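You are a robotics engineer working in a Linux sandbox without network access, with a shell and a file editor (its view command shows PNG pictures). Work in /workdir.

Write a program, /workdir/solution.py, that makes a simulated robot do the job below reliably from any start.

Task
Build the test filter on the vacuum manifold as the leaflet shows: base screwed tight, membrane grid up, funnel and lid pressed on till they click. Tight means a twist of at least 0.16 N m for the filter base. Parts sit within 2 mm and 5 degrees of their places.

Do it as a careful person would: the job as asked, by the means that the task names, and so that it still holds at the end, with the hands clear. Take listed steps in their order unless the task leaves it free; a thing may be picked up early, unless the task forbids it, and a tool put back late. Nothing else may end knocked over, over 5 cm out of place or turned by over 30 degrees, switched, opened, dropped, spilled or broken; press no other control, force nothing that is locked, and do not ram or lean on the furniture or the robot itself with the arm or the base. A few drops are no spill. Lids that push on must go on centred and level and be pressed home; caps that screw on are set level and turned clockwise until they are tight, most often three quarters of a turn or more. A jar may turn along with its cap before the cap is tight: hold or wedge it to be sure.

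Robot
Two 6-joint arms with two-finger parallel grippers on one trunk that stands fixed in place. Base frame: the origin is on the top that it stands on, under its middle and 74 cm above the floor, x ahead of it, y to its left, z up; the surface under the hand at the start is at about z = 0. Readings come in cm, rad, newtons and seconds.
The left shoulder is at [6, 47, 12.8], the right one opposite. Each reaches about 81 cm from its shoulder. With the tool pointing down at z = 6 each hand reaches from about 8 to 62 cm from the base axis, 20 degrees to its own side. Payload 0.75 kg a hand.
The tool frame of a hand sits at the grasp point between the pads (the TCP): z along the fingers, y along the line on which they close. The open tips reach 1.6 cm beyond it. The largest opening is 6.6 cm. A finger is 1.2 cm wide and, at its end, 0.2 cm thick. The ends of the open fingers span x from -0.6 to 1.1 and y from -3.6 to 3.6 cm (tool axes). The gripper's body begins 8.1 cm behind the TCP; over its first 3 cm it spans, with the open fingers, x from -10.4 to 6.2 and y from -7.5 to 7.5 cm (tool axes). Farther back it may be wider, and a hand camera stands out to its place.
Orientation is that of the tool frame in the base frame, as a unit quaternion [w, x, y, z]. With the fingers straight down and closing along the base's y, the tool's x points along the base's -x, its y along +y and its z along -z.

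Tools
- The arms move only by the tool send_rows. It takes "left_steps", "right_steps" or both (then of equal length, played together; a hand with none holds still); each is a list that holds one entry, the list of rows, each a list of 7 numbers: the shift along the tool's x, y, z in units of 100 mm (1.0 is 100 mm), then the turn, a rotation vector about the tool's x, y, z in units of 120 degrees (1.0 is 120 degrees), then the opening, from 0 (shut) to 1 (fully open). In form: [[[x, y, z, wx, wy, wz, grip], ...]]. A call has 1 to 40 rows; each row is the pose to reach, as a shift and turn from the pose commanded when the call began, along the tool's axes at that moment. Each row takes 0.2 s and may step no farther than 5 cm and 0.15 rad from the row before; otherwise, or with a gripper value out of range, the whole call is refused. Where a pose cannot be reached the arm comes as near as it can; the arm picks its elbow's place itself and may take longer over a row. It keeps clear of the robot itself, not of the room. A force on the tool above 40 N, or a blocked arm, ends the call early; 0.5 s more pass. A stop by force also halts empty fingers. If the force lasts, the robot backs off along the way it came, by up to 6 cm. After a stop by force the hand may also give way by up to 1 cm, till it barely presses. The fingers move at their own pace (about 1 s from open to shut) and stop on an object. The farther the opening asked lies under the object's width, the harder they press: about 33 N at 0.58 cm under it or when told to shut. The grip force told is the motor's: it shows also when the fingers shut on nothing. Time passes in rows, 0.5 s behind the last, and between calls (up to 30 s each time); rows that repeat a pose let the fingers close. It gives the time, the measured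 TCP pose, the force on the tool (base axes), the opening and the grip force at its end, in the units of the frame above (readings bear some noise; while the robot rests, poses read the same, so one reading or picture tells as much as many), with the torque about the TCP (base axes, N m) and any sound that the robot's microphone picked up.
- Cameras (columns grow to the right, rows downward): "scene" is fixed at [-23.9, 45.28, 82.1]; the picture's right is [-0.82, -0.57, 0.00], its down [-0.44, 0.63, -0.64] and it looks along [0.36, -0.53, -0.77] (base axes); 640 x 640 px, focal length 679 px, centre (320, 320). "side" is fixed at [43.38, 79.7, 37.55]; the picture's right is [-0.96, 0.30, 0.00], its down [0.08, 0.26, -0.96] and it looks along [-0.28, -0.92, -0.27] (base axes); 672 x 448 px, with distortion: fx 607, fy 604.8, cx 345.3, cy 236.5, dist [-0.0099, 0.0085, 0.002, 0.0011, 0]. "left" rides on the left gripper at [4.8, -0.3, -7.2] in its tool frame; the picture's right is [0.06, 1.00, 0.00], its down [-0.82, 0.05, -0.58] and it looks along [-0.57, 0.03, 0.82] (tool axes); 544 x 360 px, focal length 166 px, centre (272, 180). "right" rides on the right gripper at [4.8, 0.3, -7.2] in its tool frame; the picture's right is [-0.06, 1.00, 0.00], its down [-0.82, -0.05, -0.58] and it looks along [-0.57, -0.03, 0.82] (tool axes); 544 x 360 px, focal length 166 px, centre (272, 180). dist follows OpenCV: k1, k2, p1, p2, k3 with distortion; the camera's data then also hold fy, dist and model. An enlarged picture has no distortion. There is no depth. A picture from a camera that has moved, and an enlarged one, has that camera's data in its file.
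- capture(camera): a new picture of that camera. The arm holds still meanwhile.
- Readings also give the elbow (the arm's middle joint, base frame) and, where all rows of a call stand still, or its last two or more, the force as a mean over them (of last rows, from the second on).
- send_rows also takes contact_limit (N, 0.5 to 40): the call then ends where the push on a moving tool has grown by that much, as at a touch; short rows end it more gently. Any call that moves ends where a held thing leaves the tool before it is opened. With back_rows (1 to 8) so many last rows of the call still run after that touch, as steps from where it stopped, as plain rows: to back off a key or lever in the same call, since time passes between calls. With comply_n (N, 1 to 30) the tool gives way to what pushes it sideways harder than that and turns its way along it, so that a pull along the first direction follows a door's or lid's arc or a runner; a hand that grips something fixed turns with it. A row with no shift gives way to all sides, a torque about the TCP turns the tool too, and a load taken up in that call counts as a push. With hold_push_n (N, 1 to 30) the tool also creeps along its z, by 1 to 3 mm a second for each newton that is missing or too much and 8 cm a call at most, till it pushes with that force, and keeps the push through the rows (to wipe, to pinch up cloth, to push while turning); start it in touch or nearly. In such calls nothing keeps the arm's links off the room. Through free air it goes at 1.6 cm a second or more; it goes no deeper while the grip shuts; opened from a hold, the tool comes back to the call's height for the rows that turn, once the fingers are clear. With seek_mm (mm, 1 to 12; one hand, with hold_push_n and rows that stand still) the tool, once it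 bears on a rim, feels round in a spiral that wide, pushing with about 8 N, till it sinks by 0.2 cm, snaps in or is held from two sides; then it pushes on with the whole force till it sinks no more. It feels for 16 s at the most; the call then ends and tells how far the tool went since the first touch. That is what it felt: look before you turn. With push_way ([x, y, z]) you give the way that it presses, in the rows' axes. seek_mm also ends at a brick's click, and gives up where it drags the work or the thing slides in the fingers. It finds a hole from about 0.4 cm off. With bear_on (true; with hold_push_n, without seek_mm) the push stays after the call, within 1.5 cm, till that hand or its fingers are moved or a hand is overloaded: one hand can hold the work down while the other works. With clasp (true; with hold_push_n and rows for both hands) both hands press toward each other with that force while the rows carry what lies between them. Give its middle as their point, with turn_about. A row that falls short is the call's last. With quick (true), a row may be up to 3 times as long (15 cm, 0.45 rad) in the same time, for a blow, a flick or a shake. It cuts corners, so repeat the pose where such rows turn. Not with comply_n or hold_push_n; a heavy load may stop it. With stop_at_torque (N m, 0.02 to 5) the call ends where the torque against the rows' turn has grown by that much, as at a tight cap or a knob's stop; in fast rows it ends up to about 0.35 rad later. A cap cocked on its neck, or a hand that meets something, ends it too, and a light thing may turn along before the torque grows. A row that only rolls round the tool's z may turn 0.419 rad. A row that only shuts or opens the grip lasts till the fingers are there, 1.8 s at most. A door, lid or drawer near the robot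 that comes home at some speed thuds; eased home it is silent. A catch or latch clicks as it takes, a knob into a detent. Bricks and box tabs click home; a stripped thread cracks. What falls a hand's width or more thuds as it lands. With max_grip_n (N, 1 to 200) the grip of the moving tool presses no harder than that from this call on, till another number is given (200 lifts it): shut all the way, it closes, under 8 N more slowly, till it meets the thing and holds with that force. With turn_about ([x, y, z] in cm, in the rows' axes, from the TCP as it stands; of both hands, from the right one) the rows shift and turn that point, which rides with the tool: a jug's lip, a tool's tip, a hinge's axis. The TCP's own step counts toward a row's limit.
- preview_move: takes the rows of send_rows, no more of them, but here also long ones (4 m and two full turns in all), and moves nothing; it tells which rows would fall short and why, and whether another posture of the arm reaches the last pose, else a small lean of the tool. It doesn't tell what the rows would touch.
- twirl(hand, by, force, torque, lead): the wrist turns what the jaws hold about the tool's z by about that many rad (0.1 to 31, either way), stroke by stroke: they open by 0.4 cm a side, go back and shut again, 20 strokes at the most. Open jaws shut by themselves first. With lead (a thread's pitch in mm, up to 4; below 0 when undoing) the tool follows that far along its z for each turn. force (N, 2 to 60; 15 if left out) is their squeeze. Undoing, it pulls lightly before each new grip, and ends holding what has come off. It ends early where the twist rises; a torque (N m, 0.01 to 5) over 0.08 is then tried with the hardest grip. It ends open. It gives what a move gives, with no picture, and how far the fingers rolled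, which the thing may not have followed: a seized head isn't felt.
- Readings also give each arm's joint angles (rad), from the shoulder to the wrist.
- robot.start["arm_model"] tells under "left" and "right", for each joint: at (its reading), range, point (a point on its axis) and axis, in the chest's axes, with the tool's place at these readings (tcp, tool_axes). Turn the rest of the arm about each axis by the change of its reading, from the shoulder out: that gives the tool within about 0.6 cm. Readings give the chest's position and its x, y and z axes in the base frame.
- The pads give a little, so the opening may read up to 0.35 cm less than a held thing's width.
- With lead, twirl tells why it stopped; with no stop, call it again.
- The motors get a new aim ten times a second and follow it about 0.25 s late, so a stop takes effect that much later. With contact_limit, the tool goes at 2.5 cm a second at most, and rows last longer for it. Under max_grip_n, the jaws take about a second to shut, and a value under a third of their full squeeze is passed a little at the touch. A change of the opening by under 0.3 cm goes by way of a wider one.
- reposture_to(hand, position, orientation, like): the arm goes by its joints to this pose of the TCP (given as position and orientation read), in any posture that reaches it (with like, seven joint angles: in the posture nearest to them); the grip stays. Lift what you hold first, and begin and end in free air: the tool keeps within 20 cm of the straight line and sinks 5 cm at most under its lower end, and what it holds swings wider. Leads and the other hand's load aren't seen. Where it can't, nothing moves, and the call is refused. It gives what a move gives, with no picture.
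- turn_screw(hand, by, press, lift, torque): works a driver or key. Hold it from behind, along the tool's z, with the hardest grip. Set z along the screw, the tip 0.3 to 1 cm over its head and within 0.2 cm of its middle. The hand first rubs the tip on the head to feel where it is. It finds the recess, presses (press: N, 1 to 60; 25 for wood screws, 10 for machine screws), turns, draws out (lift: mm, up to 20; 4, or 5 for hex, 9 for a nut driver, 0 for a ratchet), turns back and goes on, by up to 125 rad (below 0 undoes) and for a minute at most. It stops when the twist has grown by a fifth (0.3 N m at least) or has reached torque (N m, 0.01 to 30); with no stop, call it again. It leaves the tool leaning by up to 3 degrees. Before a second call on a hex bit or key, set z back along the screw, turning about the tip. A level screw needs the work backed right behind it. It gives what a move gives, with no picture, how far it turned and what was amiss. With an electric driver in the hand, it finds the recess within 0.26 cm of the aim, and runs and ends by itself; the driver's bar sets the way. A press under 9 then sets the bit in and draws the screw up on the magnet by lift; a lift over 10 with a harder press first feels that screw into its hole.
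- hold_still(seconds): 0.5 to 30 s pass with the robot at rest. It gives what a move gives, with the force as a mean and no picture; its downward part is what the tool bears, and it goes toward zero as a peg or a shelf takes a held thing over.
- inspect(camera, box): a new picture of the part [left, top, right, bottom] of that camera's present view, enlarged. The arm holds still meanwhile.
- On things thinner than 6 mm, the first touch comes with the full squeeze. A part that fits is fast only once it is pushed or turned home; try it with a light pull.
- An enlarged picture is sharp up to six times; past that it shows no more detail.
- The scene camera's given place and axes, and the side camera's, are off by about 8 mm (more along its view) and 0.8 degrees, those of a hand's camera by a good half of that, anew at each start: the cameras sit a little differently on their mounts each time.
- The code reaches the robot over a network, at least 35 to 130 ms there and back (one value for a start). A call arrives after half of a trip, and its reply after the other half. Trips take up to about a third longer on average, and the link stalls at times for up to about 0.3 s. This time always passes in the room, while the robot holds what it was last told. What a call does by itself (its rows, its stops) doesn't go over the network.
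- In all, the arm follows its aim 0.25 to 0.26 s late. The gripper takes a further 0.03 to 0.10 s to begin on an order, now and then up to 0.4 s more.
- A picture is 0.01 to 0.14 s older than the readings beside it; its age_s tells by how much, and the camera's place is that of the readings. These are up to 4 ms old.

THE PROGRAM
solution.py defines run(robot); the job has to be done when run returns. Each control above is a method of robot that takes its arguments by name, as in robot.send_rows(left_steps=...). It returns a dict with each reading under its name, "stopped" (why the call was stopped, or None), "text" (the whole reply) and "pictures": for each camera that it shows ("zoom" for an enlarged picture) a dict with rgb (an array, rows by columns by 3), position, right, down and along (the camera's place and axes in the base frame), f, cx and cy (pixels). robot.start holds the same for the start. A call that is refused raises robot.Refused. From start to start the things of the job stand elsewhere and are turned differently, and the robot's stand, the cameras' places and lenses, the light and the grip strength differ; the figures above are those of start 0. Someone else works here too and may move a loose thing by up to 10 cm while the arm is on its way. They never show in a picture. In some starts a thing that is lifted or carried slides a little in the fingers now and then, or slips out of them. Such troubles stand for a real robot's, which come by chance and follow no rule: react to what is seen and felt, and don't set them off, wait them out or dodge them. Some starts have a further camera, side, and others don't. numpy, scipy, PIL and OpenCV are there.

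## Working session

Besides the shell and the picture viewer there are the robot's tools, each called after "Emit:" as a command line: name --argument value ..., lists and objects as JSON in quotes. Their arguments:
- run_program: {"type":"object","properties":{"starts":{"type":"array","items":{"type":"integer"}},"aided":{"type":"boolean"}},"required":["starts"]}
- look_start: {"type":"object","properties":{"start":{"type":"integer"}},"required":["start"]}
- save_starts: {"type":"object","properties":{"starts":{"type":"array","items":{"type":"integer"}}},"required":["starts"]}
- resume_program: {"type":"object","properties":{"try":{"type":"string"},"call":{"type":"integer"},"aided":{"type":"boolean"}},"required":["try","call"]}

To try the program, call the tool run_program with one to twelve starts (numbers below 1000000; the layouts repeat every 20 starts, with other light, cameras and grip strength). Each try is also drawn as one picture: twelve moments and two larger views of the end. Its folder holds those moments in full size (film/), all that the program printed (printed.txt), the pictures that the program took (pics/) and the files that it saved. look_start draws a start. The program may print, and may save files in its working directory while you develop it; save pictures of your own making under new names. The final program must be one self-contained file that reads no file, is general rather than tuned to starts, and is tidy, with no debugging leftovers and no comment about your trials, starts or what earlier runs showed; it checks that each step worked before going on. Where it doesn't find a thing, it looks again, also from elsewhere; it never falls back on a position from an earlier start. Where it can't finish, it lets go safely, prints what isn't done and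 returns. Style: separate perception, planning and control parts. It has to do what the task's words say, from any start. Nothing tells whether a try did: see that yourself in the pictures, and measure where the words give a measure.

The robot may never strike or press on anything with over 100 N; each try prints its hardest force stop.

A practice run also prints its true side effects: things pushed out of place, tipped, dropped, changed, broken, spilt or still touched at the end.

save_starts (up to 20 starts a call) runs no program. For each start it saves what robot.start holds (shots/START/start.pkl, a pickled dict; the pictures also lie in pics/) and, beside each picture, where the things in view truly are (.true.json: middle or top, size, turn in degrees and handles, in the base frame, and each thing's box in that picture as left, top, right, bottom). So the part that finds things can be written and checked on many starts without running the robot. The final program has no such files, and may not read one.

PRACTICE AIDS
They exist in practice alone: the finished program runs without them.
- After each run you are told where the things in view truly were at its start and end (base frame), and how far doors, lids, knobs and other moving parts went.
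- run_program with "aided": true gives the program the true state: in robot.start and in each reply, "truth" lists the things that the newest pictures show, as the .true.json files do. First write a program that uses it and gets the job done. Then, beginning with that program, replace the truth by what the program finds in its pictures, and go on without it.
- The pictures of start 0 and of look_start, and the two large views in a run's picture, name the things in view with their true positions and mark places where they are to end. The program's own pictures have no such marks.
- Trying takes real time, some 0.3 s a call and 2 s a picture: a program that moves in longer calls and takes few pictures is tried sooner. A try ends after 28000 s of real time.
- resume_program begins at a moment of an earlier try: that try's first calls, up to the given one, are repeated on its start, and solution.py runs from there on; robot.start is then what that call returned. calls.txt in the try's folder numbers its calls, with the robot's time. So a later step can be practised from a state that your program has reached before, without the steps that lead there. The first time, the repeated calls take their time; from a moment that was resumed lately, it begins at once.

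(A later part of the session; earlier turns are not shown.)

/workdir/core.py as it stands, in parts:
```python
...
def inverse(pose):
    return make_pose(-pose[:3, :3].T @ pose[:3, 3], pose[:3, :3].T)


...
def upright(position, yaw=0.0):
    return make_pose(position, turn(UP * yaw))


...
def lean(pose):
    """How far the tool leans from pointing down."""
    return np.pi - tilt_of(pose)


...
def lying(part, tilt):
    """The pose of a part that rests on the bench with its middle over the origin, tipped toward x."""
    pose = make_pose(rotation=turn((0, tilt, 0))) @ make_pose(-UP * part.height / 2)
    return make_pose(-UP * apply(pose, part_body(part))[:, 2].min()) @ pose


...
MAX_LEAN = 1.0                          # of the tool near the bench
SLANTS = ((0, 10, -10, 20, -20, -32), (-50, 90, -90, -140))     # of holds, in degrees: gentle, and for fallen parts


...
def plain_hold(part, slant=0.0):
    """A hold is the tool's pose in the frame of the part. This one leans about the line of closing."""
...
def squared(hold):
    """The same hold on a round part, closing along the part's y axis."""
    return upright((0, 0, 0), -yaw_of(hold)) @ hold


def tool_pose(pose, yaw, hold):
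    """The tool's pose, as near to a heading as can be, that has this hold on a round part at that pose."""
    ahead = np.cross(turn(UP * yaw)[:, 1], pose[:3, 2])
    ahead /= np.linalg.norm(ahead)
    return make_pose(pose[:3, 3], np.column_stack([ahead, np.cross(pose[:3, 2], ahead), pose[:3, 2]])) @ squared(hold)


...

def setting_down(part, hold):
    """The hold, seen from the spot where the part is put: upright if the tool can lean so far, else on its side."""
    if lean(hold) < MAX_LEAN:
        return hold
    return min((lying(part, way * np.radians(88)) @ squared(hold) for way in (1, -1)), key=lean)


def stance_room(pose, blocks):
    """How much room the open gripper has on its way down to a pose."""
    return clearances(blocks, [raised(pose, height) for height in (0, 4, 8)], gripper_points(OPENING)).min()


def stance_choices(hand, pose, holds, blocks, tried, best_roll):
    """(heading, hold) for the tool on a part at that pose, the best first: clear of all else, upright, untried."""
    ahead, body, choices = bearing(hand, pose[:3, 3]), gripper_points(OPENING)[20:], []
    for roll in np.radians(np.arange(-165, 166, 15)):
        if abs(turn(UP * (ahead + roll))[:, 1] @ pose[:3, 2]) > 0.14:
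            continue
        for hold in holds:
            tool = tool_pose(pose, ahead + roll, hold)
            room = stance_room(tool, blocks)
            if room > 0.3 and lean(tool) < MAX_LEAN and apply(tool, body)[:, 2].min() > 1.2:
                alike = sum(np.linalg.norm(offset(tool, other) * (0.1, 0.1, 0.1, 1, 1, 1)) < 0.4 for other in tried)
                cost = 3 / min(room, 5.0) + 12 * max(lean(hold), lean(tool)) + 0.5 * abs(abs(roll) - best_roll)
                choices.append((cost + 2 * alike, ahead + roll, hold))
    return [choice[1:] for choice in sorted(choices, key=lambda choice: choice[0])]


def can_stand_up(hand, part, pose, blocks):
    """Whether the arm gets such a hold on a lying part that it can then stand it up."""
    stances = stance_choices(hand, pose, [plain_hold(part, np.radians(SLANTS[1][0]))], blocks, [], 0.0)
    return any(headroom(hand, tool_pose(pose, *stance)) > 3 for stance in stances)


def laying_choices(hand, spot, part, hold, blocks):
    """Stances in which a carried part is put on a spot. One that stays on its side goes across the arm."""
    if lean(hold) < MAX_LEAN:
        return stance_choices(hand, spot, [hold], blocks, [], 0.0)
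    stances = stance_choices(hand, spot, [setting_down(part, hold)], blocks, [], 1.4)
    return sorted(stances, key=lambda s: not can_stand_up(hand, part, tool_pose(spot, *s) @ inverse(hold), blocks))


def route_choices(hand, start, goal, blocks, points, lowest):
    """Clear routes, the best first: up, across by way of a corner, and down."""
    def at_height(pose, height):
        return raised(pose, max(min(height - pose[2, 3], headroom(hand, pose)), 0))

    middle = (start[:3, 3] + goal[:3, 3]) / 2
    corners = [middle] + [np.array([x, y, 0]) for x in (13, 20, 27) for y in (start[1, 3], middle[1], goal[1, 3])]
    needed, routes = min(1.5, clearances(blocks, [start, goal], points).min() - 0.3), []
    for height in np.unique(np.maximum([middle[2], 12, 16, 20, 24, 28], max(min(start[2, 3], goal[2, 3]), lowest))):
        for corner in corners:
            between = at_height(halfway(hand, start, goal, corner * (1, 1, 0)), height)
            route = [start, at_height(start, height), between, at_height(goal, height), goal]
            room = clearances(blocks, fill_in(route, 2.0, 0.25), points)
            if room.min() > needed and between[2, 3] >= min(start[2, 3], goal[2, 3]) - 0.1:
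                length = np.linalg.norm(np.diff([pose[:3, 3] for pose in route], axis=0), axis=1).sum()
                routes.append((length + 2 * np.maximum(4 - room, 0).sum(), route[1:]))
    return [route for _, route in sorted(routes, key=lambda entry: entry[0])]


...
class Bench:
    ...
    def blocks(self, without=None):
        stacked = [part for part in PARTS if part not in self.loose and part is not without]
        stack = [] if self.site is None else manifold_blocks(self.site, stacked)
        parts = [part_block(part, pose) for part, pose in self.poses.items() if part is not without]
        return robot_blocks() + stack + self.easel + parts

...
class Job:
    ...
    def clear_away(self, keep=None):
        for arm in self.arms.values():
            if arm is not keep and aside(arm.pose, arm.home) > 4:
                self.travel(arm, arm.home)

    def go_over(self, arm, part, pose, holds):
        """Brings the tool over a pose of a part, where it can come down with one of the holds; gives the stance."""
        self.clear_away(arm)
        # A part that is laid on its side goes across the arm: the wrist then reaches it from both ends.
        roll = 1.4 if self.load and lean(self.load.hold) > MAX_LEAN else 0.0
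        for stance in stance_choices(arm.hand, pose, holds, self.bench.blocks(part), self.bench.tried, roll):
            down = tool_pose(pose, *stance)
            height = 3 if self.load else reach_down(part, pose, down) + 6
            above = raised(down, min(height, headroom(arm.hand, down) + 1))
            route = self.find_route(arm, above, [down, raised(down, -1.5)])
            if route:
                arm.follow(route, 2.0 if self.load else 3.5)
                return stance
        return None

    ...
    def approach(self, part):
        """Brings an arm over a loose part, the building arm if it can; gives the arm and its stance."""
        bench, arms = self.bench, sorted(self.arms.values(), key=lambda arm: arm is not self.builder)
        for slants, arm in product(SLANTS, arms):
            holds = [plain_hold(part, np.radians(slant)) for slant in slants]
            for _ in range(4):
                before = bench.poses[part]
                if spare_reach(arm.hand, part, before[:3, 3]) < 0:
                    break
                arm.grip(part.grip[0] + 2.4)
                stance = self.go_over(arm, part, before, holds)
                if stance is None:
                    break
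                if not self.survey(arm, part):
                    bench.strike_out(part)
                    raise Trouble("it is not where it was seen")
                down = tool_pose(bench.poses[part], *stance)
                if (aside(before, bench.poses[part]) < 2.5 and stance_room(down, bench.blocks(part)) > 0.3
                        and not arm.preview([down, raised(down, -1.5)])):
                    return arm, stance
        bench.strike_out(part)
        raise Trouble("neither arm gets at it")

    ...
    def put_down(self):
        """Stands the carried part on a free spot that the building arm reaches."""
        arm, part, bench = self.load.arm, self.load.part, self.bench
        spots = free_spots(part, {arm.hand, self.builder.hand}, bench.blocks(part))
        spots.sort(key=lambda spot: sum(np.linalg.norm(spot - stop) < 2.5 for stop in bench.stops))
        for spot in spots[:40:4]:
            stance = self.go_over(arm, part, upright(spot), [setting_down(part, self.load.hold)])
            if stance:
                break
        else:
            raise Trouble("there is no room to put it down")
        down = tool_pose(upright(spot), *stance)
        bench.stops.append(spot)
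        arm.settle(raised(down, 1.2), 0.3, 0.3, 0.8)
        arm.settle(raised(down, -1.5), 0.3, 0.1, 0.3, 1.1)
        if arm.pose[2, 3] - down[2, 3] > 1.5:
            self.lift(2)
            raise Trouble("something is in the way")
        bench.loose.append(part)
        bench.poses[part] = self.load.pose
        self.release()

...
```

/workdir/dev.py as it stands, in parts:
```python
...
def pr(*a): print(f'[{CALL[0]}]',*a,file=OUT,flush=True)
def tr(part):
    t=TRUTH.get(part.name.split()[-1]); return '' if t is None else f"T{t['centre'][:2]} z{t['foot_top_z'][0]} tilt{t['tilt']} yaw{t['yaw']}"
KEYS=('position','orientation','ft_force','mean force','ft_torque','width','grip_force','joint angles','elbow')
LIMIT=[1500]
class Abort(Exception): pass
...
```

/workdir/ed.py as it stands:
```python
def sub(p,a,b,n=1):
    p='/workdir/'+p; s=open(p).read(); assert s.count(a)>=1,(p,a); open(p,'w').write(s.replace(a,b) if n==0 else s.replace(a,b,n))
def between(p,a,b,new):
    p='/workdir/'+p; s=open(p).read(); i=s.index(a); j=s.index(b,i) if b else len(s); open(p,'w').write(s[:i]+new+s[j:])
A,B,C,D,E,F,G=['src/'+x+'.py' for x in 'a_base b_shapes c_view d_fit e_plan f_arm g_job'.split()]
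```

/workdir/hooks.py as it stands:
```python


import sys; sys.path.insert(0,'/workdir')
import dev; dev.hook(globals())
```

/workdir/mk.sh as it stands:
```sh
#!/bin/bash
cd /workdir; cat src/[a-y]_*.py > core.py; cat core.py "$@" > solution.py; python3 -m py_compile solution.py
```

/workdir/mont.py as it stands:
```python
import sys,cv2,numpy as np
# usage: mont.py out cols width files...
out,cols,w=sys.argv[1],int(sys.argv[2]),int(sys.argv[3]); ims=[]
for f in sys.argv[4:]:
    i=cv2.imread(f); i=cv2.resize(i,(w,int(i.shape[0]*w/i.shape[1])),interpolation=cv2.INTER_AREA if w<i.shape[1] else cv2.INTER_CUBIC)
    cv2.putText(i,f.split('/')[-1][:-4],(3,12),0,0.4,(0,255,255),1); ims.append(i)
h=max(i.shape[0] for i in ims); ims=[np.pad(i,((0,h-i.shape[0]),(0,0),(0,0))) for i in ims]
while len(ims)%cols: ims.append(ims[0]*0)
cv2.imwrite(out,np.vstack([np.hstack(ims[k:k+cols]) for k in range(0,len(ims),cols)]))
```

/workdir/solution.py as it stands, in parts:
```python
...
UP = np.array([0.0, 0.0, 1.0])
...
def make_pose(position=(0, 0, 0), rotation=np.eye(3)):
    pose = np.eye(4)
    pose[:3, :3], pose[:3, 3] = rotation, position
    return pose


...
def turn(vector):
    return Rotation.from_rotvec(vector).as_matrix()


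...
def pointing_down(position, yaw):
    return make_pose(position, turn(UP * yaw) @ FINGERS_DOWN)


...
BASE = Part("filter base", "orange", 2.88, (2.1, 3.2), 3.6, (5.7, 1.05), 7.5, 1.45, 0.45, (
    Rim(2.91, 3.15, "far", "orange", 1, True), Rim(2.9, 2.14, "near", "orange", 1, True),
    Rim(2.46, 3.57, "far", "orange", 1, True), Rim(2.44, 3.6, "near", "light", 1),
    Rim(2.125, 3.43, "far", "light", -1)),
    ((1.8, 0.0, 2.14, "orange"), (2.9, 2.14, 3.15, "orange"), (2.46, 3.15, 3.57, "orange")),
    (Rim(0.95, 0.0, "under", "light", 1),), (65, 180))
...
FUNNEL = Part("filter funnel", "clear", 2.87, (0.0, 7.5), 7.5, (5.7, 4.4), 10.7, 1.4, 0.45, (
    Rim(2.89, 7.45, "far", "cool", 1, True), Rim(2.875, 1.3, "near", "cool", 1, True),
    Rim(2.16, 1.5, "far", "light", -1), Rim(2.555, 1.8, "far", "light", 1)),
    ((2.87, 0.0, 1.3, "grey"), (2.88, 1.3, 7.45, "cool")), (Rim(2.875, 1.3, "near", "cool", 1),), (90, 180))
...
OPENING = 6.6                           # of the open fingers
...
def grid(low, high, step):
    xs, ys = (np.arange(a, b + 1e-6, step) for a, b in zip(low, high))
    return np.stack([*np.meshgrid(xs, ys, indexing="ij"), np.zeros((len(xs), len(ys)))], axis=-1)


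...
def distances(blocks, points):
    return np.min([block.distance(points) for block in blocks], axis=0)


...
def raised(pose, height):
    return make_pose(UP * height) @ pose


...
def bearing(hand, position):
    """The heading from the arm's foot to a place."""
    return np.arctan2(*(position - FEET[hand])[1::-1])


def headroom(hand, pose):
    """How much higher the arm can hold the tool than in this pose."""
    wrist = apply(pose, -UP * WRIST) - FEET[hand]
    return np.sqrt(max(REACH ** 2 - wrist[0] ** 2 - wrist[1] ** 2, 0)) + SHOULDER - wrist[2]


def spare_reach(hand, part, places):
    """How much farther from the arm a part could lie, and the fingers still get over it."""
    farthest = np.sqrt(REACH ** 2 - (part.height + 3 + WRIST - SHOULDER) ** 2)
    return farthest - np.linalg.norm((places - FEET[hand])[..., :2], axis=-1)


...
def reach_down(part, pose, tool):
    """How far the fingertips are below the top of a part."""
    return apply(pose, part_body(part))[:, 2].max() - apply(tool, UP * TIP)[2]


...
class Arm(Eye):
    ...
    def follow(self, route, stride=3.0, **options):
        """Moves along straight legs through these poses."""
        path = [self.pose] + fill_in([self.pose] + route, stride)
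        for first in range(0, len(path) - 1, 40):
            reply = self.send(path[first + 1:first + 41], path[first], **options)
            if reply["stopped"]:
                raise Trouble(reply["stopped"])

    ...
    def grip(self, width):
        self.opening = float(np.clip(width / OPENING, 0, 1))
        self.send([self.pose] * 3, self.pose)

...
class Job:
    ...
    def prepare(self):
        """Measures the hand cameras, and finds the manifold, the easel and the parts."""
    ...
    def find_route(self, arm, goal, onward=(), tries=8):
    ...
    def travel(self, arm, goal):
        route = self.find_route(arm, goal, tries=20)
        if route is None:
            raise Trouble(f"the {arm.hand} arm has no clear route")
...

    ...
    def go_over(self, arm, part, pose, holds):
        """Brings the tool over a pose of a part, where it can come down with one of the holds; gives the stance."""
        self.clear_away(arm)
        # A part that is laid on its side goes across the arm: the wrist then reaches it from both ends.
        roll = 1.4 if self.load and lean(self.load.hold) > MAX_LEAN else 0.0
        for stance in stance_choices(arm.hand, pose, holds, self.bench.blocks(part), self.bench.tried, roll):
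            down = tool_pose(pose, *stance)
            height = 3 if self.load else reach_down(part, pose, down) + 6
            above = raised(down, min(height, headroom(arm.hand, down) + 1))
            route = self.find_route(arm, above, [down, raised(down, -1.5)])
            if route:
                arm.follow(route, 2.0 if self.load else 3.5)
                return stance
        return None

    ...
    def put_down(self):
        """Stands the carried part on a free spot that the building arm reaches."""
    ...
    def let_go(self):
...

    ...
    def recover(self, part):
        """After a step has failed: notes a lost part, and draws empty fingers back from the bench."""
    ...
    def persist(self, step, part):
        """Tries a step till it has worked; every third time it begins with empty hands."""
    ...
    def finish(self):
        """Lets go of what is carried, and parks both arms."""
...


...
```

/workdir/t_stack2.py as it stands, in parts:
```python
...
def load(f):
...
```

```bash
cd /workdir; python3 - <<'E'
from ed import *
sub(E,'def stance_choices(hand, pose, holds, blocks, tried, best_roll):','def stance_choices(hand, pose, holds, blocks, tried=(), best_roll=0.0):')
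sub(E,'[plain_hold(part, np.radians(SLANTS[1][0]))], blocks, [], 0.0)','[plain_hold(part, np.radians(RIGHTING))], blocks)')
between(E,'def setting_down(','def stance_room(','')
between(E,'def laying_choices(','def route_choices(','''def put_down_choices(hand, spot, part, hold, blocks):
    """Stances that put a carried part on a spot: upright if the tool can lean so far, else on its side.

    It is then laid across the arm, where the wrist can lean toward either end of it.
    """
    if lean(hold) < MAX_LEAN:
        return stance_choices(hand, spot, [hold], blocks)
    laying = min((lying(part, way * np.radians(88)) @ squared(hold) for way in (1, -1)), key=lean)
    stances = stance_choices(hand, spot, [laying], blocks, best_roll=1.4)
    return sorted(stances, key=lambda s: not can_stand_up(hand, part, tool_pose(spot, *s) @ inverse(hold), blocks))


''')
sub(E,'''SLANTS = ((0, 10, -10, 20, -20, -32), (-50, 90, -90, -140))     # of holds, in degrees: gentle, and for fallen parts
''','''RIGHTING = -50                          # the slant, in degrees, of a hold that can stand a lying part up
SLANTS = ((0, 10, -10, 20, -20, -32), (RIGHTING, 90, -90, -140))    # of holds: gentle, and for fallen parts
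''')
between(G,'    def go_over(','            down = tool_pose(pose, *stance)','''    def go_over(self, arm, part, pose, stances):
        """Brings the tool over a pose of a part, ready for the first of these stances that it can take; gives that."""
        self.clear_away(arm)
        for stance in stances:
''')
sub(G,'''                stance = self.go_over(arm, part, before, holds)
''','''                stances = stance_choices(arm.hand, before, holds, bench.blocks(part), bench.tried)
                stance = self.go_over(arm, part, before, stances)
''')
sub(G,'''            stance = self.go_over(arm, part, upright(spot), [setting_down(part, self.load.hold)])
''','''            stances = put_down_choices(arm.hand, upright(spot), part, self.load.hold, bench.blocks(part))
            stance = self.go_over(arm, part, upright(spot), stances)
''')
E
awk 'length>120' src/*.py; sed -i 's/LIMIT=\[1500\]/LIMIT=[2500]/' dev.py; cat src/c_view.py
```

```text
# ======================================================================================
# Perception: pictures and colours
# ======================================================================================


def log_colours(rgb):
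    """Per pixel: log(red / green), log(blue / green) and log(green)."""
    logs = np.log(cv2.GaussianBlur(rgb.astype(np.float32), (0, 0), 0.7) + 4.0)
    return np.dstack([logs[..., 0] - logs[..., 1], logs[..., 2] - logs[..., 1], logs[..., 1]])


def bench_colour(rgb):
    """The pale green of the bench in a picture; other colours are judged against it."""
    colours = log_colours(rgb).reshape(-1, 3)
    red, blue, light = colours.T
    usable = (abs(red - blue) < 0.3) & (light > 3.9) & (red + blue > -0.45)
    greenest = np.percentile((red + blue)[usable], 4)
    return np.median(colours[usable & (red + blue < greenest + 0.06)], axis=0)


def camera_pose(picture):
    axes = np.column_stack([picture["right"], picture["down"], picture["along"]])
    return make_pose(picture["position"], Rotation.from_matrix(axes).as_matrix())


def zoom_box(pixels, size):
    """The smallest box of the picture's own shape that holds these pixels."""
    low, high = np.clip([pixels.min(0), pixels.max(0)], 0, size)
    half = size * max(*((high - low) / size), 1 / 6) / 2
    middle = np.clip((low + high) / 2, half, size - half)
    return [int(round(edge)) for edge in (*(middle - half), *(middle + half))]


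class View:
    """A picture, the pose of its camera, and the colour maps drawn from it."""

    def __init__(self, picture, bench, camera=None):
        self.rgb = picture["rgb"]
        self.camera = camera_pose(picture) if camera is None else camera
        self.focal = picture["f"]
        self.centre = np.array([picture["cx"], picture["cy"]]) - 0.5
        self.size = np.array(self.rgb.shape[1::-1])
        red, blue, light = np.moveaxis(log_colours(self.rgb) - bench.astype(np.float32), 2, 0)
        grey, warm = red + blue, red - blue
        bench_pixels = (abs(grey) < 0.05) & (abs(warm) < 0.1) & (light > -0.8)
        if bench_pixels.mean() > 0.05:
            light = light - np.median(light[bench_pixels])
        lit = ramp(light, -1.05, -0.8)
        # Edge channels, scaled so that a clean edge is a step of about 1. Of several, any may show the edge.
        greyness, warmth = np.clip(grey, -0.1, 0.3) / 0.2, np.clip(warm, 0.05, 0.8) / 0.6
        self.channels = {
            "light": [np.exp(light) / 0.3], "dark": [np.clip(-light, 0.2, 1.4) / 0.8],
            "grey": [greyness], "cool": [np.clip(-warm, -0.025, 0.14) / 0.07],
            "green": [np.clip(-red, -0.1, 0.45) / 0.3], "orange": [warmth],
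            "blue": [np.clip(-warm, 0, 0.9) / 0.7], "plain": [greyness, -warmth],
            "dull": [greyness, -warmth, -np.clip(light, -1, 0.3) / 0.5]}
        # Classes, from 0 to 1.
        self.classes = {
            "bench": ramp(abs(grey), 0.1, 0.05) * ramp(abs(warm), 0.2, 0.12) * ramp(light, -1.4, -1.1),
            "orange": ramp(warm, 0.25, 0.45), "blue": ramp(red, -0.05, -0.15) * ramp(blue, 0.2, 0.35),
            "green": ramp(grey, -0.12, -0.3), "lit": lit,
            "steel": ramp(grey, 0.1, 0.16) * ramp(abs(warm), 0.13, 0.08) * lit,
            "clear": ramp(grey, 0.04, 0.08) * ramp(grey, 0.24, 0.18) * ramp(warm, 0.02, -0.02)
            * ramp(warm, -0.2, -0.14) * lit,
            "paper": ramp(grey, 0.1, 0.15) * ramp(warm, 0.05, 0.1) * ramp(warm, 0.35, 0.25) * lit}

    def project(self, points):
        local = apply(inverse(self.camera), points)
        return self.centre + self.focal * local[..., :2] / np.maximum(local[..., 2:], 1e-3)

    def lift(self, pixel, height):
        """The point at that height which a pixel shows."""
        ray = self.camera[:3, :3] @ np.r_[(pixel - self.centre) / self.focal, 1.0]
        return self.camera[:3, 3] + ray * (height - self.camera[2, 3]) / ray[2]

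    def shows(self, pixels, margin=0):
        return np.all((pixels >= margin) & (pixels <= self.size - 1 - margin), axis=-1)

    @staticmethod
    def sample(image, pixels, outside=0.0):
        flat = np.clip(pixels, -1e4, 1e4).reshape(-1, 2).astype(np.float32)
        padded = np.pad(flat, ((0, -len(flat) % 1024), (0, 0))).reshape(-1, 1024, 2)
        values = cv2.remap(image.astype(np.float32), padded, None, cv2.INTER_LINEAR, borderValue=outside)
        return values.ravel()[:len(flat)].reshape(pixels.shape[:-1])

    def share(self, name, points, outside=0.0):
        """How far each of these points of the room shows the named class."""
        return self.sample(self.classes[name], self.project(points), outside)


# ======================================================================================
# Perception: searching the bench
# ======================================================================================


def grid(low, high, step):
    xs, ys = (np.arange(a, b + 1e-6, step) for a, b in zip(low, high))
    return np.stack([*np.meshgrid(xs, ys, indexing="ij"), np.zeros((len(xs), len(ys)))], axis=-1)


def silhouette(part, spots, eye, grow):
    """Points along the outline that the part has from the eye at each spot, grown outward."""
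    toward = eye - spots
    heading = np.arctan2(toward[..., 1], toward[..., 0])[..., None]
    reach = np.linalg.norm(toward[..., :2], axis=-1, keepdims=True)
    near = np.arccos(np.minimum(part.radius / np.maximum(reach, 1e-3), 1.0))
    around = np.linspace(-np.pi, np.pi, 20, endpoint=False) + 0 * heading
    heights = np.where(abs(around) < near, *part.band)
    if part is FUNNEL:
        flank = np.tile(np.linspace(*part.band, 6)[1:-1], 2) + 0 * heading
        around = np.concatenate([around, near * np.repeat([-1, 1], 4)], axis=-1)
        heights = np.concatenate([heights, flank], axis=-1)
    radius = part.radius + grow
    offsets = [radius * np.cos(heading + around), radius * np.sin(heading + around), heights]
    return spots[..., None, :] + np.stack(offsets, axis=-1)


def rate_spots(view, part, spots):
    """How much each spot looks like the part's place: its colour within, the bench around."""
    eye = view.camera[:3, 3]
    inset = {RING: 0.2, FUNNEL: 0.5}.get(part, 0.35)
    edge = view.share(part.colour, silhouette(part, spots, eye, -inset))
    around = view.share("bench", silhouette(part, spots, eye, 0.55))
    core = silhouette(part, spots, eye, -1.1)
    filling = 1 - view.share("bench", core) if part is RING else view.share(part.colour, core)
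    return (edge * around).mean(-1) * (0.3 + 0.7 * edge.mean(-1)) * filling.mean(-1)


def search_part(view, part, spots, free, floor):
    """The free spots of a grid where the part may be, the likeliest first."""
    scores = np.zeros(free.shape)
    scores[free] = rate_spots(view, part, spots[free])
    found = (scores == maximum_filter(scores, 13)) & (scores > floor)
    return spots[found][np.argsort(-scores[found])]


def rectangle(half_length, half_width, height, count):
    along, across = np.linspace(-1, 1, 2 * count), np.linspace(-1, 1, count)
    points = [(half_length * a, half_width * s, height) for a in along for s in (-1, 1)]
    return np.array(points + [(half_length * s, half_width * a, height) for a in across for s in (-1, 1)])


def search_shape(score, low, high, yaws, step):
    """The best (score, pose) of an upright shape over a region: a coarse pass, then a fine one."""
    for _ in range(2):
        spots = grid(low, high, step)
        scores = np.array([score(lambda points: spots[..., None, :] + points @ turn(UP * yaw).T)
                           for yaw in yaws])
        k, i, j = np.unravel_index(scores.argmax(), scores.shape)
        best = scores.max(), upright(spots[i, j], yaws[k])
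        low, high = spots[i, j, :2] - 1.5 * step, spots[i, j, :2] + 1.5 * step
        yaws, step = yaws[k] + np.linspace(-1, 1, 9) * (yaws[1] - yaws[0]), step / 4
    return best


def search_manifold(view):
    inner = rectangle(PLATE[0] - 0.7, PLATE[1] - 0.7, PLATE[2], 6)
    outer = rectangle(PLATE[0] + 0.9, PLATE[1] + 0.9, PLATE[2] / 2, 6)

    def score(placed):
        steel = view.share("steel", placed(inner))
        return (steel * view.share("bench", placed(outer))).mean(-1) * steel.mean(-1)
    return search_shape(score, (6, -20), (32, 20), np.radians(np.arange(0, 180, 6)), 0.8)[1]


def search_easel(views):
    """The easel's pose; its x axis points from the foot of the leaflet toward its back."""
    def face(rises, sides):
        return np.array([(EASEL[0] * (1.9 * r - 1), EASEL[1] * s, EASEL[2] * r) for r in rises for s in sides])
    inner = face((0.04, 0.3, 0.6, 0.93), np.linspace(-0.95, 0.95, 7))
    before = np.array([(-EASEL[0] - 1.2, EASEL[1] * s, 0) for s in np.linspace(-1, 1, 9)])
    outer = np.vstack([before, face((0.02, 0.1, 0.5, 0.9), (-1.07, 1.07)), face([1.08], np.linspace(-1, 1, 5))])

    def leaflet(points):        # what an arm hides counts neither for it nor against it
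        return sum(view.share("paper", points) - view.share("bench", points) for view in views).mean(-1)

    def score(placed):
        return leaflet(placed(inner)) - leaflet(placed(outer))
    yaws = np.radians(np.arange(-30, 31, 5))
    return max(search_shape(score, (25, -40), (65, 40), yaws, 1.5),
               search_shape(score, (-45, -40), (-5, 40), yaws + np.pi, 1.5), key=lambda found: found[0])[1]
```

```bash
cd /workdir; python3 - <<'E'
import json,glob,collections
c=collections.Counter()
for f in glob.glob('shots/*/pics/000_scene.true.json'):
    for t in json.load(open(f))['things']: c[(t['name'],t.get('tilt'))]+=1
print(c)
E
cat > exp9.py <<'E'

import sys; sys.path.insert(0,"/workdir")
import dev
def run(robot):
    """practice only: drop a part from a height, then get a level hold again"""
    job = Job(robot); job.prepare(); rng = np.random.default_rng(int(abs(robot.start['pictures']['scene']['position'][0])*100))
    for part in (BASE, FUNNEL):
        try:
            job.persist(job.take, part)
            arm = job.load.arm
            spots = [s for s in grid((12,-22),(30,22),1.0).reshape(-1,3) if distances(job.bench.blocks(part), s) > 6 and spare_reach(arm.hand, part, s) > 8]
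            spot = spots[rng.integers(len(spots))]
            job.travel(arm, pointing_down(spot + UP * 16, bearing(arm.hand, spot)))
            arm.follow([arm.pose @ make_pose(rotation=turn((0, rng.choice([-0.4,-0.7]), 0)))])
            arm.grip(OPENING); dev.pr('DROPPED', part.name, spot); c=dev.CALL[0]
            arm.follow([pointing_down(spot + UP * 20, bearing(arm.hand, spot))])
            job.recover(part); fell=dev.tr(part)
            job.persist(job.take, part)
            dev.pr('RETAKEN', part.name, dev.tr(part)); print('retaken', part.name, fell, dev.CALL[0]-c)
            job.put_down(); job.bench.stops=[]
        except Trouble as t:
            print('FAILED', part.name, t); job.let_go()
    job.finish()
E
./mk.sh exp9.py hooks.py; cd /tmp/sm && python3 -c "import runpy; runpy.run_path('/workdir/solution.py')"
```

```text
Counter({('support disc', 0): 20, ('membrane ring', 0): 20, ('filter base', 0): 20, ('filter funnel', 0): 20, ('vented lid', 0): 20, ('leaflet', 0): 14})
```

Emit:
run_program --starts '[180,165,163,171,167,174,169,178]' --aided true

```text
start 180: the program ran to its end; ended at 251 s after 299 calls; force stops 0; side effects: none; picture: runs/038_start180/film.png
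truly, at the start (base frame, cm): support disc middle [31.2, 22.1, 0.5], turned 89.0 degrees; membrane ring middle [16.1, -36.8, 0.5], turned -167.0 degrees; filter base middle [28.6, -19.2, 1.8], turned 140.0 degrees; filter funnel middle [28.5, 1.0, 3.8], turned 145.0 degrees; vented lid middle [10.1, 32.0, 1.3], turned 159.0 degrees; leaflet middle [51.2, -4.2, 13.3], turned -89.0 degrees
truly, at the end (base frame, cm): support disc middle [31.2, 22.1, 0.5], turned 89.0 degrees; membrane ring middle [16.1, -36.8, 0.5], turned -167.0 degrees; filter base middle [27.1, -26.5, 1.8], turned 131.0 degrees; filter funnel middle [8.7, -24.9, 3.8], turned 164.0 degrees; vented lid middle [10.1, 32.0, 1.3], turned 159.0 degrees
retaken filter base T[30.3, -20.0] z0.0 tilt0 yaw136.0 52
retaken filter funnel T[31.4, -1.2] z0.0 tilt0 yaw140.0 73

start 165: the program ran to its end; ended at 679 s after 823 calls; force stops 0; side effects: none; picture: runs/038_start165/film.png
truly, at the start (base frame, cm): support disc middle [1.5, 8.7, 0.5], turned -96.0 degrees; membrane ring middle [25.8, -7.9, 0.5], turned -130.0 degrees; filter base middle [15.4, -15.4, 1.8], turned 73.0 degrees; filter funnel middle [3.7, -11.6, 3.8], turned -136.0 degrees; vented lid middle [24.7, 19.8, 1.3], turned 10.0 degrees; leaflet middle [47.2, -4.0, 13.3], turned -96.0 degrees
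truly, at the end (base frame, cm): support disc middle [1.5, 8.7, 0.5], turned -96.0 degrees; membrane ring middle [25.8, -7.9, 0.5], turned -130.0 degrees; filter base middle [11.3, 27.0, 1.8], turned -179.0 degrees; filter funnel middle [30.3, 8.0, 3.8], turned -135.0 degrees; vented lid middle [32.1, 22.3, 1.3], turned 100.0 degrees
retaken filter base T[22.5, 13.5] z-0.3 tilt168 yaw-68.0 231
retaken filter funnel T[32.0, 1.5] z-1.1 tilt90 yaw-172.0 211

start 163: the program ran to its end; ended at 438 s after 520 calls; force stops 0; side effects: none; picture: runs/038_start163/film.png
truly, at the start (base frame, cm): support disc middle [30.8, 11.8, 0.5], turned 0.0 degrees; membrane ring middle [12.6, -25.7, 0.5], turned 63.0 degrees; filter base middle [29.6, -10.3, 1.8], turned -116.0 degrees; filter funnel middle [9.5, 32.3, 3.8], turned 40.0 degrees; vented lid middle [0.6, 20.4, 1.3], turned -17.0 degrees; leaflet middle [48.9, -1.4, 13.3], turned -89.0 degrees
truly, at the end (base frame, cm): support disc middle [30.8, 11.8, 0.5], turned 0.0 degrees; membrane ring middle [12.6, -25.7, 0.5], turned 63.0 degrees; filter base middle [27.7, 27.5, 1.8], turned -123.0 degrees; filter funnel middle [10.4, 28.2, 3.8], turned -166.0 degrees; vented lid middle [0.6, 20.4, 1.3], turned -17.0 degrees
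retaken filter base T[28.8, 19.3] z0.0 tilt0 yaw-131.0 61
retaken filter funnel T[4.5, 8.4] z-0.3 tilt90 yaw176.0 214

start 171: the program ran to its end; ended at 758 s after 929 calls; force stops 0; side effects: none; picture: runs/038_start171/film.png
truly, at the start (base frame, cm): support disc middle [2.9, 24.9, 0.5], turned -144.0 degrees; membrane ring middle [15.5, -18.4, 0.5], turned -47.0 degrees; filter base middle [33.1, -4.1, 1.8], turned 162.0 degrees; filter funnel middle [3.4, 12.0, 3.8], turned 160.0 degrees; vented lid middle [17.8, 36.9, 1.3], turned 104.0 degrees; leaflet middle [50.1, 8.3, 13.3], turned -88.0 degrees
truly, at the end (base frame, cm): support disc middle [2.9, 24.9, 0.5], turned -144.0 degrees; membrane ring middle [15.5, -18.4, 0.5], turned -47.0 degrees; filter base middle [28.4, 21.9, 1.8], turned -41.0 degrees; filter funnel middle [31.6, 4.9, 3.8], turned 154.0 degrees; vented lid middle [17.8, 36.9, 1.3], turned 104.0 degrees
retaken filter base T[16.2, 22.1] z0.0 tilt180 yaw13.0 196
filter funnel: something is in the way
retaken filter funnel T[35.1, -2.9] z-1.2 tilt90 yaw-151.0 452

start 167: the program ran to its end; ended at 573 s after 698 calls; force stops 3, the hardest at 40 N; side effects: none; picture: runs/038_start167/film.png
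truly, at the start (base frame, cm): support disc middle [15.5, -33.2, 0.5], turned 70.0 degrees; membrane ring middle [30.1, 22.3, 0.5], turned 76.0 degrees; filter base middle [20.6, 4.8, 1.8], turned 36.0 degrees; filter funnel middle [28.2, -21.6, 3.8], turned -65.0 degrees; vented lid middle [30.2, -8.8, 1.3], turned 12.0 degrees
truly, at the end (base frame, cm): support disc middle [15.5, -33.2, 0.5], turned 70.0 degrees; membrane ring middle [30.1, 22.3, 0.5], turned 76.0 degrees; filter base middle [29.0, 4.8, 1.8], turned -76.0 degrees; filter funnel middle [16.0, 28.0, 3.8], turned -22.0 degrees; vented lid middle [30.2, -8.8, 1.3], turned 12.0 degrees
filter base: stopped in row 13 (left hand): the force on the tool passed its limit at 40 N (the readings are from after the stop); the commanded pose is now the measured one
filter base: stopped in row 12 (left hand): the force on the tool passed its limit at 40 N (the readings are from after the stop); the commanded pose is now the measured one
filter base: stopped in row 12 (left hand): the force on the tool passed its limit at 40 N (the readings are from after the stop); the commanded pose is now the measured one
filter base: stopped in row 10 (right hand): the held thing left the tool; the commanded pose is now the measured one
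retaken filter base T[26.9, 1.9] z-1.6 tilt65 yaw159.0 391
retaken filter funnel T[22.3, 16.6] z0.0 tilt0 yaw-23.0 60

start 174: the program ran to its end; ended at 324 s after 408 calls; force stops 0; side effects: none; picture: runs/038_start174/film.png
truly, at the start (base frame, cm): support disc middle [10.3, 6.3, 0.5], turned 103.0 degrees; membrane ring middle [19.0, -41.1, 0.5], turned -3.0 degrees; filter base middle [25.2, -23.9, 1.8], turned -106.0 degrees; filter funnel middle [11.9, 24.0, 3.8], turned -71.0 degrees; vented lid middle [22.7, 10.4, 1.3], turned -148.0 degrees; leaflet middle [46.3, -11.5, 13.3], turned -87.0 degrees
truly, at the end (base frame, cm): support disc middle [10.3, 6.3, 0.5], turned 103.0 degrees; membrane ring middle [19.0, -41.1, 0.5], turned -3.0 degrees; filter base middle [7.4, -25.2, 1.8], turned -54.0 degrees; filter funnel middle [24.4, -26.8, 3.8], turned -38.0 degrees; vented lid middle [22.7, 10.4, 1.3], turned -148.0 degrees; leaflet middle [46.3, -11.5, 13.3], turned -87.0 degrees
retaken filter base T[12.9, -23.3] z0.0 tilt0 yaw-68.0 70
retaken filter funnel T[32.6, -13.7] z0.0 tilt0 yaw-50.0 81

start 169: the program ran to its end; ended at 707 s after 801 calls; force stops 0; side effects: none; picture: runs/038_start169/film.png
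truly, at the start (base frame, cm): support disc middle [9.4, -5.5, 0.5], turned -36.0 degrees; membrane ring middle [10.2, -17.2, 0.5], turned 62.0 degrees; filter base middle [2.4, -29.6, 1.8], turned -68.0 degrees; filter funnel middle [16.0, 29.9, 3.8], turned 58.0 degrees; vented lid middle [9.9, 5.3, 1.3], turned -101.0 degrees; leaflet middle [42.8, -15.9, 13.3], turned -90.0 degrees
truly, at the end (base frame, cm): support disc middle [9.4, -5.5, 0.5], turned -36.0 degrees; membrane ring middle [10.2, -17.2, 0.5], turned 62.0 degrees; filter base middle [21.4, -13.6, 2.4], turned -37.0 degrees; filter funnel middle [20.8, -27.6, 3.8], turned 171.0 degrees; vented lid middle [9.9, 5.3, 1.3], turned -101.0 degrees; leaflet middle [42.8, -15.9, 13.3], turned -90.0 degrees
filter base: neither arm gets at it
filter base: neither arm gets at it
filter base: neither arm gets at it
filter base: it was not found on the bench
filter base: neither arm gets at it
filter base: neither arm gets at it
filter base: neither arm gets at it
filter base: neither arm gets at it
filter base: neither arm gets at it
FAILED filter base the filter base could not be fitted
filter funnel: stopped in row 14 (right hand): the held thing left the tool; the commanded pose is now the measured one
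retaken filter funnel T[28.5, -20.2] z-0.8 tilt90 yaw141.0 202

start 178: the program ran to its end; ended at 341 s after 402 calls; force stops 0; side effects: test base was dropped, not set down; test funnel was dropped, not set down; picture: runs/038_start178/film.png
truly, at the start (base frame, cm): support disc middle [9.2, -0.7, 0.5], turned 115.0 degrees; membrane ring middle [14.5, -35.0, 0.5], turned -112.0 degrees; filter base middle [2.3, -14.4, 1.8], turned -175.0 degrees; filter funnel middle [13.9, 19.0, 3.8], turned -79.0 degrees; vented lid middle [35.8, 28.6, 1.3], turned -179.0 degrees; leaflet middle [36.4, -1.8, 13.3], turned -99.0 degrees
truly, at the end (base frame, cm): support disc middle [9.2, -0.7, 0.5], turned 115.0 degrees; membrane ring middle [14.5, -35.0, 0.5], turned -112.0 degrees; filter base middle [7.8, -23.5, 1.8], turned -154.0 degrees; filter funnel middle [23.2, -29.9, 3.8], turned -119.0 degrees; vented lid middle [35.8, 28.6, 1.3], turned -179.0 degrees
retaken filter base T[11.7, -22.0] z0.0 tilt0 yaw-165.0 47
retaken filter funnel T[18.8, -16.8] z-0.1 tilt3 yaw-114.0 72
```

```bash
cd /workdir; W=190 ./lg runs/038_start167 "over |DROPPED|RETAKEN" | head -30; awk -F'[][]' '$2>=150 && $2<=260' runs/038_start167/log.txt | grep -a -B6 -A1 "STOP" | cut -c1-260 | head -30; echo; W=190 ./lg runs/038_start169 "over |DROPPED|RETAKEN|preview" | head -40
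```

```text
[39] over left [20.64  4.82 -0.2 ] yaw -176 lean 0 2 calls
[73] CALL    ['heard: thud'] [28.04, 6.02, 16.32] [5.4, -9.6, -0.2] [0.21, 0.02, 0.02] 6.59
[73] DROPPED filter base [28.  6.  0.]
[99] CALL   STOP stopped in row 13 (left hand): the force on the tool passed its limit at 40 N (the readings are from after the stop); the commanded pose is now the measured one  [26.93, 1.4
[99] !!! go_over stopped in row 13 (left hand): the force on the tool passed its limit at 40 N (the readings are from after the stop); the commanded pose is now the measured one
[125] CALL   STOP stopped in row 12 (left hand): the force on the tool passed its limit at 40 N (the readings are from after the stop); the commanded pose is now the measured one  [26.74, 0.
[125] !!! go_over stopped in row 12 (left hand): the force on the tool passed its limit at 40 N (the readings are from after the stop); the commanded pose is now the measured one
[149] CALL   STOP stopped in row 12 (left hand): the force on the tool passed its limit at 40 N (the readings are from after the stop); the commanded pose is now the measured one  [26.58, 0.
[149] !!! go_over stopped in row 12 (left hand): the force on the tool passed its limit at 40 N (the readings are from after the stop); the commanded pose is now the measured one
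[181] over left [27.12  3.34  1.62] None 9 calls
[186] over right [27.12  3.34  1.62] yaw -98 lean 32 4 calls
[259] put_down
[261] CALL   STOP stopped in row 10 (right hand): the held thing left the tool; the commanded pose is now the measured one  [26.75, 0.82, 8.38] [6.1, 10.7, -0.1] [-0.22, 0.07, 0.08] 0.01
[261] !!! go_over stopped in row 10 (right hand): the held thing left the tool; the commanded pose is now the measured one
[287] over left [24.55 12.55  3.31] None 2 calls
[290] over left [24.55 12.55  3.31] yaw -47 lean 140 2 calls
[318] put_down
[320] over left [31.  7.  0.] yaw -133 lean 52 2 calls
[355] over left [32.25  8.09  3.05] None 0 calls
[358] over left [32.25  8.09  3.05] yaw -131 lean 50 2 calls
[403] put_down
[408] over left [17. 29.  0.] yaw 1 lean 50 5 calls
[437] over left [17.22 28.28 -0.18] yaw -59 lean 0 2 calls
[464] RETAKEN filter base T[16.8, 28.7] z1.8 tilt1 yaw-74.0
[464] put_down
[466] over left [29.  5.  0.] yaw -61 lean 0 2 calls
[506] over right [ 27.14 -22.05  -1.81] yaw 50 lean 0 4 calls
[534] put_down
[536] over right [23. -2.  0.] yaw 69 lean 0 2 calls
[577] over left [22.66 -2.08 -1.24] yaw -86 lean 0 4 calls

[37] over right [  2.29 -28.82   0.12] yaw 102 lean 0 2 calls
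[76] CALL    ['heard: thud'] [27.08, -18.64, 15.67] [5.7, 7.8, 1.8] [-0.14, 0.18, -0.01] 6.63
[76] DROPPED filter base [ 27. -19.   0.]
[124] over right [ 21.58 -13.65   4.04] None 0 calls
[125] over right [ 21.58 -13.65   4.04] None 0 calls
[157] over right [ 21.63 -13.64   4.04] None 0 calls
[158] over right [ 21.63 -13.64   4.04] None 0 calls
[190] over right [ 21.65 -13.58   4.02] None 0 calls
[191] over right [ 21.65 -13.58   4.02] None 0 calls
[274] PLACED none snaps 0 T[21.3, -13.8] z-0.4 tilt165 yaw-40.0
[306] over right [ 21.62 -13.6    4.06] None 0 calls
[307] over right [ 21.62 -13.6    4.06] None 0 calls
[339] over right [ 21.62 -13.66   4.05] None 0 calls
[340] over right [ 21.62 -13.66   4.05] None 0 calls
[372] over right [ 21.61 -13.63   4.05] None 0 calls
[373] over right [ 21.61 -13.63   4.05] None 0 calls
[405] over right [ 21.62 -13.61   4.  ] None 0 calls
[406] over right [ 21.62 -13.61   4.  ] None 0 calls
[438] over right [ 21.62 -13.63   4.01] None 0 calls
[439] over right [ 21.62 -13.63   4.01] None 0 calls
[451] over left [15.74 30.58  0.17] yaw -59 lean 0 4 calls
[457] over left [18.27 30.68  0.1 ] yaw -53 lean 0 2 calls
[485] put_down
[487] over left [28. -2.  0.] yaw -66 lean 0 2 calls
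[528] over right [27.34 -0.94 -0.03] yaw 65 lean 0 4 calls
[571] CALL    ['heard: thud'] [18.23, -20.97, 16.9] [4.2, 7.2, 2.8] [-0.16, 0.21, -0.01] 6.6
[571] DROPPED filter funnel [ 18. -21.   0.]
[596] over right [ 26.84 -22.05   3.35] None 0 calls
[599] over right [ 26.84 -22.05   3.35] yaw 50 lean 90 2 calls
[631] put_down
[633] CALL   STOP stopped in row 14 (right hand): the held thing left the tool; the commanded pose is now the measured one  [22.11, -25.94, 11.72] [-4.9, -4.8, -3.2] [0.19, -0.09, -0.02] 0.0
[633] !!! go_over stopped in row 14 (right hand): the held thing left the tool; the commanded pose is now the measured one
[657] over right [ 25.58 -25.62   3.16] None 0 calls
[660] over right [ 25.58 -25.62   3.16] yaw 93 lean 50 2 calls
[699] put_down
[700] preview short: row 7, 8 (row 7: the arm can't take that pose from this posture; short 
[701] preview short: row 7, 8 (row 7: the arm can't take that pose from this posture; short 
[702] preview short: row 7, 8 (row 7: the arm can't take that pose from this posture; short 
[703] preview short: row 7, 8 (row 7: the arm can't take that pose from this posture; short 
[704] preview short: row 7, 8 (row 7: the arm can't take that pose from this posture; short 
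```

```bash
cd /workdir; awk -F'[][]' '$2>=84 && $2<=100' runs/038_start167/log.txt | cut -c1-290 | grep -av identify; grep -a "^\(9[6-9]\|100\)\b" runs/038_start167/calls.txt | cut -c1-200; ls runs/038_start167/film; ls runs/038_start169/*base_any* | head -3; python3 mont.py tmp/m.jpg 3 420 $(ls runs/038_start169/*base_any*.jpg | head -2) runs/038_start167/film/02*
```

```text
[89]    f033_base_any sup 0.90 n 125 mid [26.94  1.72  2.76] tilt 63 T[26.9, 1.9] z-1.6 tilt65 yaw159.0
[89] seen left True 6 {'disc': [14.7, -32.9], 'ring': [30.1, 21.7], 'funnel': [28.5, -21.9], 'lid': [30.4, -8.9], 'base': [27.3, 3.3]}
[96]    f039_base_any sup 0.69 n 96 mid [26.73  1.73  2.34] tilt 66 T[26.9, 1.9] z-1.6 tilt65 yaw159.0
[96] seen scene True 7 {'disc': [14.7, -32.9], 'ring': [30.1, 21.7], 'funnel': [27.1, -22.1], 'lid': [29.6, -9.1], 'base': [27.1, 3.3]}
[97]       . l 3 [27.94, 6.28, 27.37] [-4.2, 8.7, -4.4] [-0.2, -0.06, 0.02] 6.57
[99] CALL   STOP stopped in row 13 (left hand): the force on the tool passed its limit at 40 N (the readings are from after the stop); the commanded pose is now the measured one  [26.93, 1.44, 1.7] [2.6, -5.9, 2.4] [0.03, -0.04, -0.09] 6.57
[99] !!! go_over stopped in row 13 (left hand): the force on the tool passed its limit at 40 N (the readings are from after the stop); the commanded pose is now the measured one
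[99] recover
[100]       . l 3 [26.93, 1.44, 1.7] [1.7, -0.9, 1.1] [-0.06, -0.12, -0.09] 6.56
96 77.2 s inspect
97 79.5 s send_rows
98 79.8 s preview_move
99 82.9 s send_rows
100 84.1 s send_rows
00_0s.png
01_32s.png
02_57s.png
03_93s.png
04_121s.png
05_150s.png
06_208s.png
07_258s.png
08_347s.png
09_459s.png
10_509s.png
11_573s.png
runs/038_start169/f033_base_any.jpg
runs/038_start169/f033_base_any.pk
runs/038_start169/f040_base_any.jpg
```

View /workdir/tmp/m.jpg

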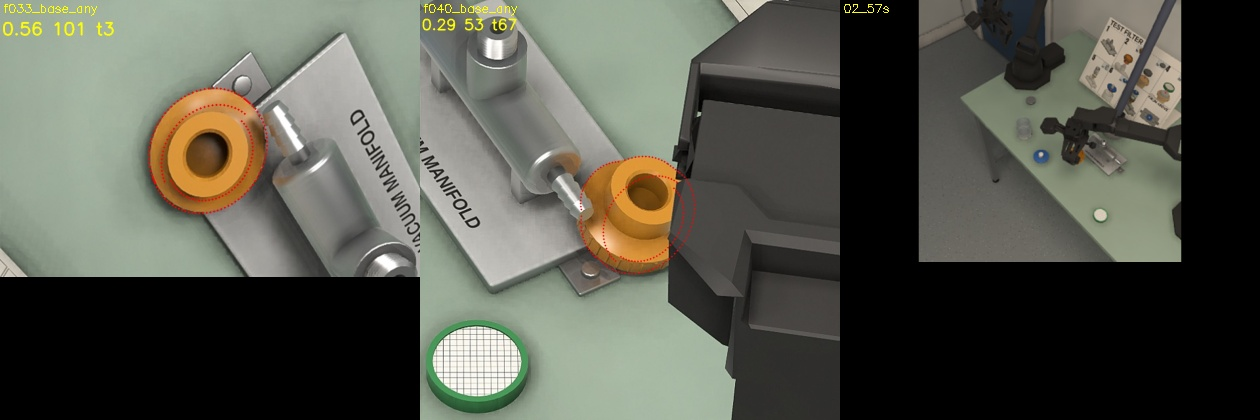

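```bash
cd /workdir; python3 - <<'E'
from ed import *
sub(G,'''            height = 3 if self.load else reach_down(part, pose, down) + 6
            above = raised(down, min(height, headroom(arm.hand, down) + 1))
            route = self.find_route(arm, above, [down, raised(down, -1.5)])
''','''            clear = 1 if self.load else reach_down(part, pose, down) + 1
            height = min(clear + (2 if self.load else 5), headroom(arm.hand, down) + 1)
            route = height > clear and self.find_route(arm, raised(down, height), [down, raised(down, -1.5)])
''')
E
./mk.sh hooks.py; cd /tmp/sm && python3 -c "import runpy; runpy.run_path('/workdir/solution.py')"
```

```text
(no output)
```

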